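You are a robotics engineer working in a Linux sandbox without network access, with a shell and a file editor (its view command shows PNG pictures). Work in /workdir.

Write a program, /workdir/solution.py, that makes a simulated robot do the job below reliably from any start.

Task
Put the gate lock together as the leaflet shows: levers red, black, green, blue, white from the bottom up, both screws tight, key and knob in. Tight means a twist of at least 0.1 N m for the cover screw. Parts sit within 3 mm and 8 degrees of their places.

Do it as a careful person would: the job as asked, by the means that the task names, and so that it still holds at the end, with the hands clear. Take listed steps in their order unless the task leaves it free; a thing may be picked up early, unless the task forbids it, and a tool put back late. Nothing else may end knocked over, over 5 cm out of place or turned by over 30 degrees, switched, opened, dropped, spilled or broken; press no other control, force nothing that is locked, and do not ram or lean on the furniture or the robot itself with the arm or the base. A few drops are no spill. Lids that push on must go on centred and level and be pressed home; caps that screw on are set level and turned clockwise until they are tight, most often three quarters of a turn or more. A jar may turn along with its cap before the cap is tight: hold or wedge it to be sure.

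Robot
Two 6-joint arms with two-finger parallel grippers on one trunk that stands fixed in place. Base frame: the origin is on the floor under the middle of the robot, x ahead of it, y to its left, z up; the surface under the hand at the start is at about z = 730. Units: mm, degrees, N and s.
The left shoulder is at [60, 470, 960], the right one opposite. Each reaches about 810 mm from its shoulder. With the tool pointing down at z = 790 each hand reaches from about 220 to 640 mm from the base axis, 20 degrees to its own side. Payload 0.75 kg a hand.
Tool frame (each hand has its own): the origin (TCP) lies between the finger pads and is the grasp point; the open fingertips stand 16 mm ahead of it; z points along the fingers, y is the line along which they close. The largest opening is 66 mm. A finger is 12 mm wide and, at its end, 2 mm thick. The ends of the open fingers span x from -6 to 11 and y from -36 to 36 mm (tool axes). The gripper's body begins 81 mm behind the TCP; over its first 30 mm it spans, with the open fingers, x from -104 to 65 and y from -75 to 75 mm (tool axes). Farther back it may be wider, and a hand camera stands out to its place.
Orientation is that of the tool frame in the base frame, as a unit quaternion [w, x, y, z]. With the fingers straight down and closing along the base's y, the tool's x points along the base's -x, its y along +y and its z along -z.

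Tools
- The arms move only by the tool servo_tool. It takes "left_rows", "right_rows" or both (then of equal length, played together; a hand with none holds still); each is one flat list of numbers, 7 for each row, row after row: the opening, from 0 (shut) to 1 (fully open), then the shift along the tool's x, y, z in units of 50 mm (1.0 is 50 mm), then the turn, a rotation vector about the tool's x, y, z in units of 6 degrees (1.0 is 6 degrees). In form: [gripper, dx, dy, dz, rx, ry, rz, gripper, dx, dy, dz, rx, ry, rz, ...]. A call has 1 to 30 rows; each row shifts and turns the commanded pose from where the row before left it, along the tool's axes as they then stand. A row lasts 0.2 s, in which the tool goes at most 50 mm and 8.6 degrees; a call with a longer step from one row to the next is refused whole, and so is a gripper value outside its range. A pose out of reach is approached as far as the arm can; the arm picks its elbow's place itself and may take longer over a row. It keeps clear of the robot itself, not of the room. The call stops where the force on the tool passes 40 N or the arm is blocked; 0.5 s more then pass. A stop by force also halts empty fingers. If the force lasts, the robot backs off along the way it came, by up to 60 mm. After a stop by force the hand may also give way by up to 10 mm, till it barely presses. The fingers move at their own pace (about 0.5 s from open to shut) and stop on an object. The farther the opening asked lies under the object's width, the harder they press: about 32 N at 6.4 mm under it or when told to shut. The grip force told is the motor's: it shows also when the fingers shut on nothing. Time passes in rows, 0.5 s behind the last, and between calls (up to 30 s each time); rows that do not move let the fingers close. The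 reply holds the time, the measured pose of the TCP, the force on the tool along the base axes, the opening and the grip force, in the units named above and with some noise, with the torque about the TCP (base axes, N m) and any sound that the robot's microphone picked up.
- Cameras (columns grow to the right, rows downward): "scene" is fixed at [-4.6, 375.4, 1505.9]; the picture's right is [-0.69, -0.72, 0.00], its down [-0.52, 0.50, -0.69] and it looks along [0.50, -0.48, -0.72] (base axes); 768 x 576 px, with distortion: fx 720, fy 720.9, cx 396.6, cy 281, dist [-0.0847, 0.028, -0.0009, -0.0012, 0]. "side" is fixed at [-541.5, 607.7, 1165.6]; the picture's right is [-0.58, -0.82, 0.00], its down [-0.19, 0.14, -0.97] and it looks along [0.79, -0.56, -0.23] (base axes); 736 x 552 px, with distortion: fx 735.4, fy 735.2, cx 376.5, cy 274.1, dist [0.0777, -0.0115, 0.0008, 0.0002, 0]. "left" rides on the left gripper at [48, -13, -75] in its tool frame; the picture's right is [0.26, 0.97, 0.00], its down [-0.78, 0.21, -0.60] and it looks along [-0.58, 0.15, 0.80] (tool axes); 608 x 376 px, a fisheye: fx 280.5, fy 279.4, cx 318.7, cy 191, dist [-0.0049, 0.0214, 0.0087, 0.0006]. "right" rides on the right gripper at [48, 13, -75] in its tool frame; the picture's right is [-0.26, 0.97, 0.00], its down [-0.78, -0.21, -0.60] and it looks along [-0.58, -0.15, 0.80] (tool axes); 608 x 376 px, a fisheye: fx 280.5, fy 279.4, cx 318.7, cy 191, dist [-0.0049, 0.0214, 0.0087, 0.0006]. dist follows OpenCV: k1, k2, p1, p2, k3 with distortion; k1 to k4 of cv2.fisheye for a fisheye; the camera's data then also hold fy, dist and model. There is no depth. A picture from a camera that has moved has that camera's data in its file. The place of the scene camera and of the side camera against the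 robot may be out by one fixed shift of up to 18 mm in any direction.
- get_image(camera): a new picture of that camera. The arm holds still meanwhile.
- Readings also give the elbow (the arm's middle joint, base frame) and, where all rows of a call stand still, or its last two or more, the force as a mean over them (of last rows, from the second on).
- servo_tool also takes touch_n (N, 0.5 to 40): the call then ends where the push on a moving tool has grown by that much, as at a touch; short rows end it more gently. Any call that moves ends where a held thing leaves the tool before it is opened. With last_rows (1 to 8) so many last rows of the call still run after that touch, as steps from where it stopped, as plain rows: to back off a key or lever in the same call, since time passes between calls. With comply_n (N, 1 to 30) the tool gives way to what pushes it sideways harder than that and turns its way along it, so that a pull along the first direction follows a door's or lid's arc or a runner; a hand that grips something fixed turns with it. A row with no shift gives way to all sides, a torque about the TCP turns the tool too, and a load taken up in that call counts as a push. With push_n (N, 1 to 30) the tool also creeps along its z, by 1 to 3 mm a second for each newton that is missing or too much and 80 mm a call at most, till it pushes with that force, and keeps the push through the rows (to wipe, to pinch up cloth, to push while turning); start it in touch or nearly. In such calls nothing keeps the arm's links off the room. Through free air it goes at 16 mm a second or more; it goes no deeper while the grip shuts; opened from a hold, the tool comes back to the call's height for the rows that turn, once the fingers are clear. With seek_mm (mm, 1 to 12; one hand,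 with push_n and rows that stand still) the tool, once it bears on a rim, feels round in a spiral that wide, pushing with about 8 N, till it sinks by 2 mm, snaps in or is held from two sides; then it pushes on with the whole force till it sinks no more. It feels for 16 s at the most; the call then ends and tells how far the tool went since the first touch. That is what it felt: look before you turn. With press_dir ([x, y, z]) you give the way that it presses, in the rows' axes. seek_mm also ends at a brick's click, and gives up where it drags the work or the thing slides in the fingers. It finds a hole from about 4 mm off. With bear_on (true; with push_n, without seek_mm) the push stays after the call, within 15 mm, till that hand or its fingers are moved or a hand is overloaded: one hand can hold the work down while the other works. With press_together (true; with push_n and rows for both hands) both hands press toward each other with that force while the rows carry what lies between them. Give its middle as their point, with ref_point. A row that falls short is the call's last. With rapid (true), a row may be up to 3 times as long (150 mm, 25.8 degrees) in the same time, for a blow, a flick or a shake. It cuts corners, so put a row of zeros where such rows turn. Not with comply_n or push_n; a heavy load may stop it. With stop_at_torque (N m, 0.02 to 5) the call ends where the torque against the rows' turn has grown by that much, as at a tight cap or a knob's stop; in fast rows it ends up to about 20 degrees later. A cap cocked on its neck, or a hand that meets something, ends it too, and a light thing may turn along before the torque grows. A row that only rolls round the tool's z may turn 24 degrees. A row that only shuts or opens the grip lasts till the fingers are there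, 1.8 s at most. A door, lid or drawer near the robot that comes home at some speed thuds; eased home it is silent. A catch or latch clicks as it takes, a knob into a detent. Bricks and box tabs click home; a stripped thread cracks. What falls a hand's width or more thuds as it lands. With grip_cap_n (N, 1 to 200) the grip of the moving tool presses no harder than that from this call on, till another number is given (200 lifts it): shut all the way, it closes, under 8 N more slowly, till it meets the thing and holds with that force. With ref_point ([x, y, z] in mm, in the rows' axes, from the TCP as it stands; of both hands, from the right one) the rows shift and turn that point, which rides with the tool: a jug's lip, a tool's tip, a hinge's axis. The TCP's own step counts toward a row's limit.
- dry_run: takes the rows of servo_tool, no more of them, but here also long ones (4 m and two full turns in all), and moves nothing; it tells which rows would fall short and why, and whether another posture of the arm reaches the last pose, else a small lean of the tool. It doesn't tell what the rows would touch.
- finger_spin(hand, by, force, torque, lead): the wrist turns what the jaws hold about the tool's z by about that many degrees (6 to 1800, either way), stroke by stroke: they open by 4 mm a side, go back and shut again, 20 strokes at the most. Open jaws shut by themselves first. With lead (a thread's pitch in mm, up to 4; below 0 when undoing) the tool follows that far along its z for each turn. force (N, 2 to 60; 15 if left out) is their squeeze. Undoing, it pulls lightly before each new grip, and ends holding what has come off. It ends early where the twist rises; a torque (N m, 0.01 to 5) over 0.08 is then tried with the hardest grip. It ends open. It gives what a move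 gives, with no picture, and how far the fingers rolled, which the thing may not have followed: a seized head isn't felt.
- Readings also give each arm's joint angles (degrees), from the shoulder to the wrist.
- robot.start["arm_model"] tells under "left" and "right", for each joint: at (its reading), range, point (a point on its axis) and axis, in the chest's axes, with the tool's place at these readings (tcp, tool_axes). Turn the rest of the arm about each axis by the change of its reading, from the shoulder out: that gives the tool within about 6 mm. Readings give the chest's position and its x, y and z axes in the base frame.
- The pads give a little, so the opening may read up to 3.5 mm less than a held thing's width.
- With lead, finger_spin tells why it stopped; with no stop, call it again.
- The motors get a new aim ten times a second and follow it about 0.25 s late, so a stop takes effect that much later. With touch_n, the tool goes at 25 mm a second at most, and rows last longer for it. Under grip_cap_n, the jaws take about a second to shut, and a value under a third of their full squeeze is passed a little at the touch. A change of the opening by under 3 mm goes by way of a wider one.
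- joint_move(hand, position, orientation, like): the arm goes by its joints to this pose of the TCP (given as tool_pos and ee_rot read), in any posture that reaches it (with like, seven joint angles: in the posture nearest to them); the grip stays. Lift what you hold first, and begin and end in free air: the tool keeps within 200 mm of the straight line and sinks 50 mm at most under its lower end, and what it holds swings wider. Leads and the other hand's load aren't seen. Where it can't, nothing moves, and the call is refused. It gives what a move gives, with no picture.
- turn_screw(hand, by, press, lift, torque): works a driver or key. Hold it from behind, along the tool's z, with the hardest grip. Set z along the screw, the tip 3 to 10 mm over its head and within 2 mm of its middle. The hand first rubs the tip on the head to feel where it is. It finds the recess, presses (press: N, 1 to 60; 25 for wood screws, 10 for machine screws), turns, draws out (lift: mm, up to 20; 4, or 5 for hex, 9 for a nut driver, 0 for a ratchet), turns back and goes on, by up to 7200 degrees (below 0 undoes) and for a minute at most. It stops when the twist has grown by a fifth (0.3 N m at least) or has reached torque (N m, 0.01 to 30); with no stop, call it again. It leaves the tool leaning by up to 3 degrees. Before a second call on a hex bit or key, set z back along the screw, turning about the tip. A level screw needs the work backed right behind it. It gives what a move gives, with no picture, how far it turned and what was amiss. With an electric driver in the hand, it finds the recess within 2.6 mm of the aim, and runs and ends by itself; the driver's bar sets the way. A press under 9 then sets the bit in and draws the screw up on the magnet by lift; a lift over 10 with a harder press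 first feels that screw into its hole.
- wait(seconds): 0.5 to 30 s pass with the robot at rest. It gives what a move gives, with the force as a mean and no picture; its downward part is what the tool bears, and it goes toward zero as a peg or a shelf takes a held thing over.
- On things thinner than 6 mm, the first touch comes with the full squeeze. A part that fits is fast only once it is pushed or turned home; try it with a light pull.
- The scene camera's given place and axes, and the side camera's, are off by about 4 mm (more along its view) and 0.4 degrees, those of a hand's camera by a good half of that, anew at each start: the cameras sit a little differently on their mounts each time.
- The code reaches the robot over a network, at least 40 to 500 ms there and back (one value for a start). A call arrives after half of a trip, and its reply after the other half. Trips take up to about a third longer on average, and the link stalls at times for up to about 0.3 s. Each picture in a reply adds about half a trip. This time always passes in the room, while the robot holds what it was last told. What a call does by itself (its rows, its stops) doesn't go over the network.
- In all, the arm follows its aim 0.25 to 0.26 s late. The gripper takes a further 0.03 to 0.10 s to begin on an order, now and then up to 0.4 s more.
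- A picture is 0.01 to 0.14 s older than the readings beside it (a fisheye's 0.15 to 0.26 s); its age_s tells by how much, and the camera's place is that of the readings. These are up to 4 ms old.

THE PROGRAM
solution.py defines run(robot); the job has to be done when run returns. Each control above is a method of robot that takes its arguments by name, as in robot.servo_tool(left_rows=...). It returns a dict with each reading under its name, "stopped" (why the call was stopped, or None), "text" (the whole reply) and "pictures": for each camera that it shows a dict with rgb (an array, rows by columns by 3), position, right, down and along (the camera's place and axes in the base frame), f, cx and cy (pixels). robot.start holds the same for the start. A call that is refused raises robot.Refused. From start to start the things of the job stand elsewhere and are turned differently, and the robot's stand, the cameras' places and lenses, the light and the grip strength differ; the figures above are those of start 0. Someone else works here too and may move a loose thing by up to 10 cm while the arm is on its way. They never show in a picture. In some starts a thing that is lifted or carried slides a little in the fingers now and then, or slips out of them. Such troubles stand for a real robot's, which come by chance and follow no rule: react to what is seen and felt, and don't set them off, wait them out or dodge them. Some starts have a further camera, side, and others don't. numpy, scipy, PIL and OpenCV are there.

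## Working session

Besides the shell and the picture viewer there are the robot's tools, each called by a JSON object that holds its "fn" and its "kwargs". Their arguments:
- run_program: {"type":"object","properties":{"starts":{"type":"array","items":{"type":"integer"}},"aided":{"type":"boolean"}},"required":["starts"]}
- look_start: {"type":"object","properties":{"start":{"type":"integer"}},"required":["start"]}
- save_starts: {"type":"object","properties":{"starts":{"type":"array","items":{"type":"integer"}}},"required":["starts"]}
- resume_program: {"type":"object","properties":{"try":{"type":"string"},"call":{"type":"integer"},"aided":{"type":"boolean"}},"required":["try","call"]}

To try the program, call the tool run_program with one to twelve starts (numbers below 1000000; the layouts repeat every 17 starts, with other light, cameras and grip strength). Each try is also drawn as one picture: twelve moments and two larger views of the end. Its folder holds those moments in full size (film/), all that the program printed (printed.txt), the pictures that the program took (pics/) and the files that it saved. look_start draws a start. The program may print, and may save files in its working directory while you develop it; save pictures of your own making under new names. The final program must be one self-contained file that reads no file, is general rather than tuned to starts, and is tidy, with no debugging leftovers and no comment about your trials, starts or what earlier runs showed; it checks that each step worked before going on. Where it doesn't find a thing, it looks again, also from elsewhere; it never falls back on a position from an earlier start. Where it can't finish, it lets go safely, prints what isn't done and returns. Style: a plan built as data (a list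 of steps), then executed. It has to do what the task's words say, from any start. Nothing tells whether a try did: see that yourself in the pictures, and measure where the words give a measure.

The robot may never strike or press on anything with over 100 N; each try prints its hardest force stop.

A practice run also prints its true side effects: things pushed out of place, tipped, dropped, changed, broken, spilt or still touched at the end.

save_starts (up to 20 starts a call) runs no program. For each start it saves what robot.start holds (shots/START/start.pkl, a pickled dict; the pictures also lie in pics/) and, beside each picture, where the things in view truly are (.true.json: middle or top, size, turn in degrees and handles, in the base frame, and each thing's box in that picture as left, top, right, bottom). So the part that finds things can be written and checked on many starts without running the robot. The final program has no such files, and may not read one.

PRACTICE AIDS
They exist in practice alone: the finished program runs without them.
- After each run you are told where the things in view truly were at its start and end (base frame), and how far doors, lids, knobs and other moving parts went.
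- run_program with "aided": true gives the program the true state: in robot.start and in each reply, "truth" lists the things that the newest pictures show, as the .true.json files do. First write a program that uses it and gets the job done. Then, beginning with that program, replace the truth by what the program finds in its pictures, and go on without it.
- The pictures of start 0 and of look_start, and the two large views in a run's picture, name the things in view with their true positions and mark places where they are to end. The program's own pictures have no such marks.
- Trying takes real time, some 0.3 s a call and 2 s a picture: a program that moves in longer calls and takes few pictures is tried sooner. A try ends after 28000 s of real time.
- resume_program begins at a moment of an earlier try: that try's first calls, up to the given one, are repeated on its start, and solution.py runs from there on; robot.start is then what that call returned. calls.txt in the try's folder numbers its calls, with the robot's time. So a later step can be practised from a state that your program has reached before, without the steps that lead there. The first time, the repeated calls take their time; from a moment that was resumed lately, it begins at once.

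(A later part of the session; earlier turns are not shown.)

```bash
cd /workdir; ls; wc -l src/*; ls runs | tail -20
```

```text
build.py
dev
m1.png
m2.png
pics
runs
shots
solution.py
src
start0
   159 src/10_geometry.py
   138 src/20_shapes.py
   103 src/25_models.py
   211 src/30_vision.py
   259 src/50_arm.py
    72 src/55_calibration.py
   131 src/60_parts.py
   175 src/65_finding.py
   174 src/70_scene.py
   221 src/75_routes.py
   300 src/80_skills.py
   305 src/90_plan.py
  2248 total
045_start39
045_start40
045_start41
045_start42
045_start43
045_start44
045_start46
046_start52
046_start53
046_start54
046_start55
046_start56
046_start57
046_start58
046_start60
047_start69
047_start70
047_start72
048_start69
049_start69
```

```bash
cd /workdir; cat src/80_skills.py src/90_plan.py
```

```text
# ---------------------------------------------------------------- skills

PARKING = {"left": shift(330, 440, 930) @ DOWN, "right": shift(330, -500, 930) @ DOWN}
# Places (x, y), headings and leans from which the hands' cameras cover the table.
OVERVIEWS = {
    "left": [(400, 100, 0, 15), (450, 160, 30, 15), (550, 220, 30, 0), (350, 330, 0, 15)],
    "right": [(300, -20, 0, 15), (500, -200, 0, 15), (500, -260, 60, 15), (500, -440, 60, 15), (300, -560, 90, 15)]}


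class Hands:
    """Looking, picking and placing, each checked."""

    def __init__(self, robot):
        self.robot = robot
        self.arms = {hand: Arm(robot, hand) for hand in SHOULDERS}
        self.scene = Scene(list(self.arms.values()))
        self.planner = Planner(self.scene)

    @staticmethod
    def check(stopped):
        if stopped:
            raise Setback(stopped)

    def park(self, arm):
        if np.linalg.norm(arm.offset_to(PARKING[arm.hand])) > 60:
            self.check(arm.follow(self.planner.route(arm, PARKING[arm.hand])))

    def travel(self, arm, goal):
        for other in self.scene.arms:
            if other is not arm:
                self.park(other)
        self.check(arm.follow(self.planner.route(arm, goal), rest=1))

    def approach(self, glide, goal, heights):
        """Come down through free air in steps, each making up for what the one before left."""
        for height in heights:
            self.check(glide.arm.line(glide.above(goal, height)))

    def lower(self, arm, goal, patience=2):
        """Feel down to the goal in steps so short that a stop takes a few newtons. Returns the height that is left."""
        left, stalls = -arm.offset_to(goal)[2], 0
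        while left > 1 and stalls < patience:
            height = max(left - 4.5 - stalls, -0.3 - 2 * stalls)
            self.check(arm.line(raised(goal, height), free=False))
            before, left = left, -arm.offset_to(goal)[2]
            stalls = stalls + 1 if before - left < 1.8 else 0
        return left

    def grope(self, arm, goal, left, radius):
        """Slide a part that is held up round a circle under a light push. Returns whether it sank."""
        ring = [shift(x, y, left - 3) @ goal for x, y in np.r_[[(0, 0)], circle(0, 0, radius, 8), [(radius, 0)]]]
        self.check(arm.line(*ring, raised(goal, left - 3), free=False))
        return left + arm.offset_to(goal)[2] > 1.5

    def feel_in(self, arm, goal):
        """Lower a part into its seat, feeling for the way wherever it is held up. Returns the height that is left."""
        left, radii = self.lower(arm, goal, 1), [1.2, 2.0, 2.8]
        while left > 2 and radii:
            if self.grope(arm, goal, left, radii[0]):
                goal = shift(*-0.7 * arm.offset_to(goal)[:2]) @ goal
            else:
                radii.pop(0)
            left = self.lower(arm, goal, 1)
        return self.lower(arm, goal) if left <= 2 else left

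    def lift(self, arm, height):
        goal = raised(arm.pose, height)
        self.check(arm.line(raised(arm.pose, 4), goal, pace=20, rest=1, free=arm.held is None))
        if arm.offset_to(goal)[2] > 6:
            self.check(arm.line(goal, pace=20, rest=1))

    # Looking

    def view(self, arm, pose):
        if arm.held is None:
            arm.opening = OPENING
        self.travel(arm, pose)
        return arm.look()

    def overview(self, arm):
        return [self.view(arm, shift(x, y, 960) @ turn("z", yaw) @ turn("y", lean) @ DOWN)
                for x, y, yaw, lean in OVERVIEWS[arm.hand]]

    def views_of(self, point):
        """Pictures of a place, taken one by one by the nearest free hand."""
        arm = min(self.scene.arms, key=lambda arm: (arm.held is not None, reach(arm.hand, point)))
        return (self.view(arm, pose) for pose in self.planner.viewpoints(arm, point))

    def locate(self, name):
        """A thing, looked for if need be: around where it was, then all over the table, then again from elsewhere."""
        thing, pictures = self.scene.things[name], []
        if thing.pose is not None:
            return thing
        if thing.stand:
            thing.stand.lose()
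            self.locate(thing.stand.name)
        if thing.last_seen is not None:
            pictures += self.views_of(thing.last_seen)
            if pictures and self.scene.find(thing, pictures, lambda pose: thing.distance(
                    pose, shift(*thing.last_seen - thing.shape.middle)) < 150):
                return thing
        pictures += [picture for arm in self.scene.arms if arm.held is None for picture in self.overview(arm)]
        if self.scene.find(thing, pictures):
            return thing
        for x, y in itertools.product((340, 600), (250, -50, -350)):
            pictures = pictures[-12:] + list(self.views_of(np.array([x, y, TABLE])))
            if self.scene.find(thing, pictures):
                return thing
        thing.misses.clear()
        raise Setback(f"the {name} is nowhere to be seen")

    def expect(self, thing, picture, *slack):
        if not self.scene.see(thing, picture, *slack):
            thing.lose()
            raise Setback(f"the {thing.name} isn't where it was")

    def look_at_held(self, arm):
        picture = arm.look()
        if not self.scene.see_held(arm.held, picture):
            raise Setback(f"the {arm.held.name} doesn't show between the fingers")
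        return picture

    # Picking and placing

    def reach_for(self, thing, move):
        """Bring the open fingers around a part."""
        arm, grasp = move.arm, move.grasp
        thing.put(move.start, thing.holder)
        arm.opening = min(grasp.width + (RELEASE if thing.holder else 10), OPENING)
        glide = Glide(arm, thing.pose @ grasp.pose)
        self.travel(arm, glide.above(thing.pose @ grasp.pose, HOVER))
        picture = arm.look()
        thing.misses.append(thing.pose)
        self.expect(thing, picture, np.hypot((3, 3, 0.7, 0.4, 0.4, 3), np.divide(thing.wobble, 2)))
        thing.misses.pop()
        goal = thing.pose @ grasp.pose
        if thing.nearly_round:
            self.scene.see_turn(thing, picture)
            move.grasp = Grasp(inv(thing.pose) @ goal, grasp.width)
        self.approach(glide, goal, [20])
        if thing.shape.radius < 20:
            before = thing.pose
            self.expect(thing, arm.look(), (1.5, 1.5, 0.7, 0.3, 0.3, 1))
            goal = shift(*(thing.pose - before)[:3, 3]) @ goal
        self.approach(glide, goal, (12, 5))
        if self.lower(arm, goal) > 3:
            self.lift(arm, HOVER)
            raise Setback(f"something holds the fingers off the {thing.name}")

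    def take_hold(self, thing, move):
        self.reach_for(thing, move)
        arm, grasp = move.arm, move.grasp
        arm.grip(0)
        if not grips(arm, grasp.width):
            arm.grip(grasp.width + RELEASE)
            self.lift(arm, HOVER)
            thing.lose()
            raise Setback(f"the fingers missed the {thing.name}")
        thing.holder, thing.local = arm, squared_up(inv(arm.pose) @ thing.pose, grasp)
        thing.landmark = None
        arm.hold(thing, grasp.width)

    def drag(self, arm, step):
        """Slide what the hand holds over the table."""
        goal = shift(*step) @ arm.pose
        self.check(arm.line(goal, pace=5, rest=1, free=False))

    def pick(self, thing, move):
        """A part that is too heavy to lift so far out is first drawn nearer."""
        arm = move.arm
        self.take_hold(thing, move)
        if arm.load(arm.pose, arm.lag.payload) > LIFTING_LIMIT:
            self.drag(arm, self.planner.slide(thing, lambda step: 500 * max(
                LIFTING_LIMIT - 0.03, arm.load(shift(*step) @ arm.pose, arm.lag.payload)), 100))
        self.lift(arm, 45)
        picture = self.look_at_held(arm)
        if thing.nearly_round:
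            self.scene.see_turn(thing, picture, 45)

    def let_go(self, arm, pose, holder=None):
        arm.grip(arm.held_width + (RELEASE if holder and holder.name == "case" else 2 * RELEASE))
        arm.held.put(pose, holder)
        arm.hold(None)
        self.lift(arm, HOVER)

    def put_down(self, thing, move):
        """Set a part on the table, to take it up anew."""
        arm = move.arm
        glide = Glide(arm, move.goal @ inv(thing.local), thing.local)
        self.travel(arm, glide.above(move.goal @ inv(thing.local), 25))
        self.look_at_held(arm)
        goal = move.goal @ inv(thing.local)
        self.approach(glide, goal, (13, 6))
        if self.lower(arm, goal) > 5:
            raise Setback(f"something lies where the {thing.name} was to be set down")
        self.let_go(arm, level(thing.pose, TABLE))
        thing.home = thing.pose

    def fetch(self, name, goal):
        """Get a part into a hand that can bring it to the goal, by way of the table if need be."""
        for _ in range(6):
            thing = self.locate(name)
            move = self.planner.next_move(thing, goal)
            if move is None:
                self.make_room(thing)
            elif thing.holder is not move.arm:
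                self.pick(thing, move)
            elif move.final:
                return move
            else:
                self.put_down(thing, move)
        raise Setback(f"no grasp brings the {name} to its place")

    def make_room(self, thing):
        if self.planner.first_holds(thing):
            raise Setback(f"the hands can't get at the {thing.name}'s place")
        other = self.planner.blocker(thing)
        move = other and self.planner.move_aside(other, thing.pose)
        if not move:
            thing.lose()
            raise Setback(f"the hands can't get at the {thing.name}")
        self.pick(other, move)
        self.put_down(other, move)

    # The screwdriver

    def take_driver(self, driver):
        """Pick the screwdriver up near its butt."""
        holds = self.planner.holds(driver, driver.pose, itertools.product([self.planner.driver_arm()], driver.grasps))
        move = self.planner.join(holds, holds)
        if move is None:
            raise Setback("the hands can't get at the screwdriver")
        self.take_hold(driver, move)
        arm, driver.home = move.arm, driver.pose
        self.driver_hold = arm.pose
        self.lift(arm, 45)

    def straighten(self, arm, driver):
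        """Press the screwdriver's tip on the table and turn the hand, till the tool's axis runs through the tip."""
        path = self.planner.straightening(arm, apply(driver.local, DRIVER_TIP))
        self.travel(arm, raised(path[0], 25))
        self.check(arm.line(raised(path[0], 10)))
        height = self.lower(arm, raised(path[0], -12), 1) - 12
        dbg('  touch', height, path[-1][:3, 3], arm.q, len(path))
        for part in np.array_split(np.array(path), 1 + len(path) // 4):
            self.check(arm.line(*(raised(pose, height - 4) for pose in part), pace=3, rest=1, free=False))
            dbg('  swung', -arm.offset_to(part[-1]), arm.force, arm.width)
        self.lift(arm, 25)
        self.scene.see_swing(driver, arm.look())

    def raise_driver(self):
        """Get the screwdriver into a hand, standing along the tool's z."""
        driver = self.locate("screwdriver")
        if driver.holder is None:
            self.take_driver(driver)
        for _ in range(4):
            self.look_at_held(driver.holder)
            dbg('  tip', apply(driver.local, DRIVER_TIP), driver.local[:3, 0])
            if abs(apply(driver.local, DRIVER_TIP)[0]) < 1.5:
                return driver
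            self.straighten(driver.holder, driver)
        raise Setback("the screwdriver won't stand straight in the hand")

    def lay_driver(self, driver):
        """Set the screwdriver's tip where it lay and lower the handle, which turns in the fingers."""
        arm, tool = driver.holder, self.driver_hold
        spot, tip = apply(driver.home, DRIVER_TIP), apply(driver.local, DRIVER_TIP)
        lying = PADS + unit(apply(inv(tool), spot) - PADS) * np.linalg.norm(tip - PADS)
        path = [shift(*spot) @ pose for pose in self.planner.swing(tool, lying)[::-1]]
        self.travel(arm, raised(path[0], 25))
        self.check(arm.line(raised(path[0], 8)))
        height = self.lower(arm, raised(path[0], -8), 1) - 8
        self.check(arm.line(*(raised(pose, height - 3) for pose in path[:-1]), raised(path[-1], 5), pace=15, rest=1,
                            free=False))
        self.lower(arm, path[-1])
        self.let_go(arm, driver.home)
        self.expect(driver, arm.look(), (8, 8, 1, 0.3, 1, 4))

    def recover(self):
        """After a setback: note a part that has slipped out, and come clear of the work."""
        for arm in self.scene.arms:
            if arm.held is not None and not grips(arm, arm.held_width):
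                arm.held.lose()
                arm.hold(None)
            if arm.held is None and arm.opening < arm.width - 2:
                arm.grip(arm.width + RELEASE)
            if arm.pose[2, 3] < TABLE + 110:
                arm.line(raised(arm.pose, HOVER), pace=20, rest=1)


def grips(arm, width):
    return max(width - 4.5, 1.5) < arm.width < width + 2


def squared_up(local, grasp):
    """A part's pose in the hand once the closing fingers have centred it."""
    x, _, z, _, swing, _ = untwist(inv(FINGERTIP) @ local @ grasp.pose @ FINGERTIP)
    return FINGERTIP @ twist(np.array([x, 0, z, 0, swing, 0])) @ inv(grasp.pose @ FINGERTIP)


# ---------------------------------------------------------------- the steps

@dataclass
class Survey:
    """Look over the table, calibrate the cameras and the arms, and find the things."""

    def __str__(self):
        return "find the parts"

    def run(self, hands):
        pictures = [arm.first_picture for arm in hands.scene.arms]
        for arm in hands.scene.arms:
            pictures += hands.overview(arm)
            own = [picture for picture in pictures if picture.arm is arm]
            seat_camera(arm, own)
            for picture in own:
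                picture.update()
            arm.table_colour = table_colour(own)
        hands.scene.find_all(pictures)


@dataclass
class Insert:
    """Set a part into its seat, given in the axes of the case or the cover."""
    part: str
    base: str
    seat: np.ndarray
    entry: float                # how far above the seat it first meets what guides it
    drop: float = 0.0           # how far above the seat it is let go
    loose: float = 2.2          # how far it may stop short of that
    square: float = 0.0         # how far above the seat it meets a square hole

    def __str__(self):
        return f"put the {self.part} in"

    def run(self, hands):
        base, thing = hands.locate(self.base), hands.scene.things[self.part]
        before = base.pose
        move = hands.fetch(self.part, raised(before @ self.seat, self.drop))
        arm, seat = move.arm, inv(before) @ raised(move.goal, -self.drop)

        def hand_at(height):
            """The hand's pose when the part is so far above its seat."""
            return base.pose @ raised(seat, height) @ inv(thing.local)

        glide = Glide(arm, hand_at(self.entry), thing.local)
        self.arrive(hands, glide, base, hand_at)
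        for _ in range(4):
            self.line_up(hands, glide, base, functools.partial(hand_at, self.entry - 2))
            if self.push_home(hands, arm, hand_at(self.drop)):
                break
            hands.lift(arm, arm.offset_to(hand_at(self.entry + 19))[2])
        else:
            raise Setback(f"the {self.part} won't go in")
        self.adjust(hands, glide, base, functools.partial(hand_at, self.drop))
        hands.let_go(arm, base.pose @ seat, base)
        self.confirm(hands, arm, base, thing, seat)
        base.fitted.append(thing)

    def aim(self, hands, arm, base):
        hands.expect(base, hands.look_at_held(arm))

    def arrive(self, hands, glide, base, hand_at):
        hands.travel(glide.arm, glide.above(hand_at(self.entry), 26))
        self.aim(hands, glide.arm, base)

    def line_up(self, hands, glide, base, goal):
        """Glide down to where the part just enters."""
        hands.approach(glide, goal(), [15])
        self.aim(hands, glide.arm, base)
        hands.approach(glide, goal(), (10, 5))
        if np.linalg.norm(glide.offset(goal())[:2]) > 1:
            hands.approach(glide, goal(), (15, 10, 5))
        hands.check(glide.arm.line(goal(), free=False))

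    def push_home(self, hands, arm, goal):
        left = hands.feel_in(arm, goal)
        for degrees in (9, -9, 18, -18, 27, -27) if self.square else ():
            if abs(left - self.square) > 3:
                break
            turned = swung(goal, (goal @ arm.held.local)[:3, 3], degrees)
            hands.check(arm.line(raised(arm.pose, 3), raised(turned, left + 3), free=False))
            left = hands.lower(arm, turned)
            if left < self.loose:
                hands.check(arm.line(raised(goal, left), free=False))
        return left < self.loose

    def adjust(self, hands, glide, base, goal):
        """Nothing is left to do where the seat guides the part."""

    def in_place(self, off):
        return np.linalg.norm(off[:3]) < 3 and np.linalg.norm(off[3:]) < 8

    def confirm(self, hands, arm, base, thing, seat):
        """Look at the part from where the hand is and, unless it is seen to sit right, from elsewhere."""
        seen = False
        for picture in itertools.chain([arm.look()], hands.views_of(thing.pose[:3, 3])):
            if hands.scene.see(base, picture) and hands.scene.see_seated(thing, picture, seat):
                seen, off = True, untwist(inv(seat) @ thing.local)
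                off[5] *= len(thing.turns) == 1
                if self.in_place(off):
                    return
        if seen:
            raise Setback(f"the {self.part} isn't in its place")


@dataclass
class Lay(Insert):
    """Set in a part that nothing guides along x. If it comes to lie off, it is slid along by its nose."""
    nose: tuple = ()
    exact: float = 0.0          # how far off it may be let go

    def run(self, hands):
        base, thing = hands.locate(self.base), hands.scene.things[self.part]
        off = untwist(inv(self.seat) @ thing.local) if thing.holder is base else None
        if off is None or not self.in_place(off * (0, 1, 1, 1, 1, 1)):
            return super().run(hands)
        choices = itertools.product(hands.scene.arms, grasps(self.nose, thing.grasps[0].width))
        holds = hands.planner.holds(thing, thing.pose, choices)
        move = hands.planner.join(holds, holds)
        if move is None:
            raise Setback(f"the hands can't get at the {self.part}")
        hands.take_hold(thing, move)
        hands.drag(move.arm, -off[0] * base.pose[:3, 0])
        hands.let_go(move.arm, base.pose @ self.seat, base)
        self.confirm(hands, move.arm, base, thing, self.seat)
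        base.fitted.append(thing)

    def adjust(self, hands, glide, base, goal):
        for _ in range(5):
            self.aim(hands, glide.arm, base)
            if abs(glide.offset(goal()) @ base.pose[:3, 0]) < self.exact:
                return
            for height in (11, 7, 3.5, 0):
                hands.check(glide.arm.line(glide.above(goal(), height), free=False))

    def in_place(self, off):
        return super().in_place(off) and abs(off[0]) < self.exact + 0.9


@dataclass
class Close(Insert):
    """Set the cover on. It hides the case, which is therefore measured from beside it."""

    def aim(self, hands, arm, base):
        hands.scene.see(base, hands.look_at_held(arm), (0.7, 0.7, 0.3, 0.15, 0.15, 0.2), 200)

    def arrive(self, hands, glide, base, hand_at):
        hands.travel(glide.arm, hands.planner.peek(glide.arm, hand_at(self.entry + 30), base))
        hands.expect(base, hands.look_at_held(glide.arm))
        hands.travel(glide.arm, glide.above(hand_at(self.entry), 24))

    def confirm(self, hands, arm, case, cover, seat):
        """From now on the cover is what is seen of the lock."""
        hands.expect(cover, arm.look(), (1, 1, 1, 1, 1, 1))
        cover.put(cover.pose)
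        case.holder, case.local, case.landmark = cover, inv(seat), None
        cover.rests, cover.wobble, cover.home = (seat,), 0, cover.pose
        cover.landmark = Landmark(level(cover.pose, TABLE + seat[2, 3]))


@dataclass
class DrawNear:
    """Slide the case a little toward a shoulder, so that a hand can stand upright over each screw."""
    holes: tuple
    limit: float = 100

    def __str__(self):
        return "draw the case nearer"

    def run(self, hands):
        case, cover, _ = map(hands.locate, ("case", "cover", "screwdriver"))
        carrier = min(SHOULDERS, key=lambda hand: reach(hand, cover.pose[:3, 3]))

        hand = hands.planner.driver_arm().hand

        def cost(step):
            holes = apply(case.pose, [(x, y, 0) for x, y in self.holes]) + step
            return (max(560, *(reach(hand, hole) for hole in holes))
                    + max(550, reach(carrier, apply(case.pose, (-18, 32, 0)) + step)))

        step = hands.planner.slide(case, cost, self.limit)
        if cost(np.zeros(3)) - cost(step) < 8:
            return
        pull = unit(step) @ case.pose[:3, :3]
        moves = [Move(arm, grasp, case.pose, None, cost - 0.5 * unit(grasp.pose[:2, 3]) @ pull[:2] * 60, True)
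                 for (arm, grasp), (cost, _) in hands.planner.holds(case, case.pose).items()]
        if moves:
            move = min(moves, key=lambda move: move.cost)
            hands.take_hold(case, move)
            hands.drag(move.arm, step)
            hands.let_go(move.arm, level(case.pose, TABLE))
            hands.expect(case, move.arm.look(), (4, 4, 0.6, 0.3, 0.3, 6))
            case.landmark = Landmark(level(case.pose, TABLE))


@dataclass
class Tighten:
    """Drive a screw down till it is tight."""
    part: str
    hole: tuple
    TIGHT = 0.25

    def __str__(self):
        return f"tighten the {self.part}"

    def run(self, hands):
        cover, screw = hands.locate("cover"), hands.scene.things[self.part]
        driver = hands.raise_driver()
        arm = driver.holder

        def goal():
            return hands.planner.over_screw(arm, apply(screw.pose, (0, 0, 24)), apply(driver.local, DRIVER_TIP))

        glide = Glide(arm, goal(), driver.local @ shift(*DRIVER_TIP))
        hands.travel(arm, glide.above(goal(), 28))
        hands.expect(cover, hands.look_at_held(arm))
        hands.approach(glide, goal(), (21, 15))
        hands.expect(cover, hands.look_at_held(arm))
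        hands.approach(glide, goal(), (10, 5))
        hands.scene.see(cover, hands.look_at_held(arm))
        dbg('  tip', apply(driver.local, DRIVER_TIP), glide.offset(goal()), angle(arm.pose[:3, 2], -UP), arm.q)
        for _ in range(CALLS_PER_SCREW):
            arm.turn_screw(by=2600, press=10, lift=4, torque=self.TIGHT)
            hands.scene.see_held(driver, arm.look())
            dbg('  tip', apply(driver.local, DRIVER_TIP), glide.offset(goal()), angle(arm.pose[:3, 2], -UP), arm.q, arm.twist)
        hands.lift(arm, 25)


CALLS_PER_SCREW = 1


@dataclass
class PutBack:
    """Lay the screwdriver where it was."""

    def __str__(self):
        return "put the screwdriver back"

    def run(self, hands):
        driver = hands.scene.things["screwdriver"]
        if driver.holder:
            hands.lay_driver(driver)


@dataclass
class Withdraw:
    """Put down what is still held, and take the hands away."""

    def __str__(self):
        return "take the hands clear"

    def run(self, hands):
        PutBack().run(hands)
        for arm in hands.scene.arms:
            move = arm.held and hands.planner.move_aside(arm.held)
            if move:
                hands.put_down(arm.held, move)
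        for arm in hands.scene.arms:
            hands.park(arm)


# ---------------------------------------------------------------- the plan

SCREW_HOLES = {"first screw": (-68, 43), "second screw": (66, -43)}

PLAN = [
    Survey(),
    Lay("bolt", "case", shift(30.1, -2, 4), 33, nose=(69, 0, 14), exact=0.6),
    Insert("ring", "case", shift(2, -36, 4), 23, drop=5),
    *(Insert(colour + " lever", "case", shift(-40, -2, 8 + 4 * k) @ turn("z", 1), 29 - 4 * k, drop=1.5)
      for k, colour in enumerate(LEVERS)),
    Lay("latch", "case", shift(28.8, 44.8, 4), 25, drop=9, nose=(65, 0, 5), exact=0.8),
    Insert("follower", "case", shift(-18, 32, 4), 4.5),
    DrawNear(tuple(SCREW_HOLES.values())),
    Close("cover", "case", shift(0, 0, 29.4), 8),
    *(Insert(name, "cover", shift(*hole, -10.4), 13, drop=2.5) for name, hole in SCREW_HOLES.items()),
    *(Tighten(name, hole) for name, hole in SCREW_HOLES.items()),
    PutBack(),
    Insert("key", "cover", shift(2, -36, -16), 19),
    Insert("knob", "cover", shift(-18, 32, -18), 31, loose=6, square=18),
]
ATTEMPTS = 5


def carry_out(step, hands):
    for _ in range(ATTEMPTS):
        try:
            step.run(hands)
            return True
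        except (Setback, hands.robot.Refused) as setback:
            print(f"{step}: {setback}")
            hands.recover()
    return False


def run(robot):
    hands = Hands(robot)
    for number, step in enumerate(PLAN):
        if not carry_out(step, hands):
            print("Not done:", "; ".join(map(str, PLAN[number:])))
            break
    carry_out(Withdraw(), hands)
```

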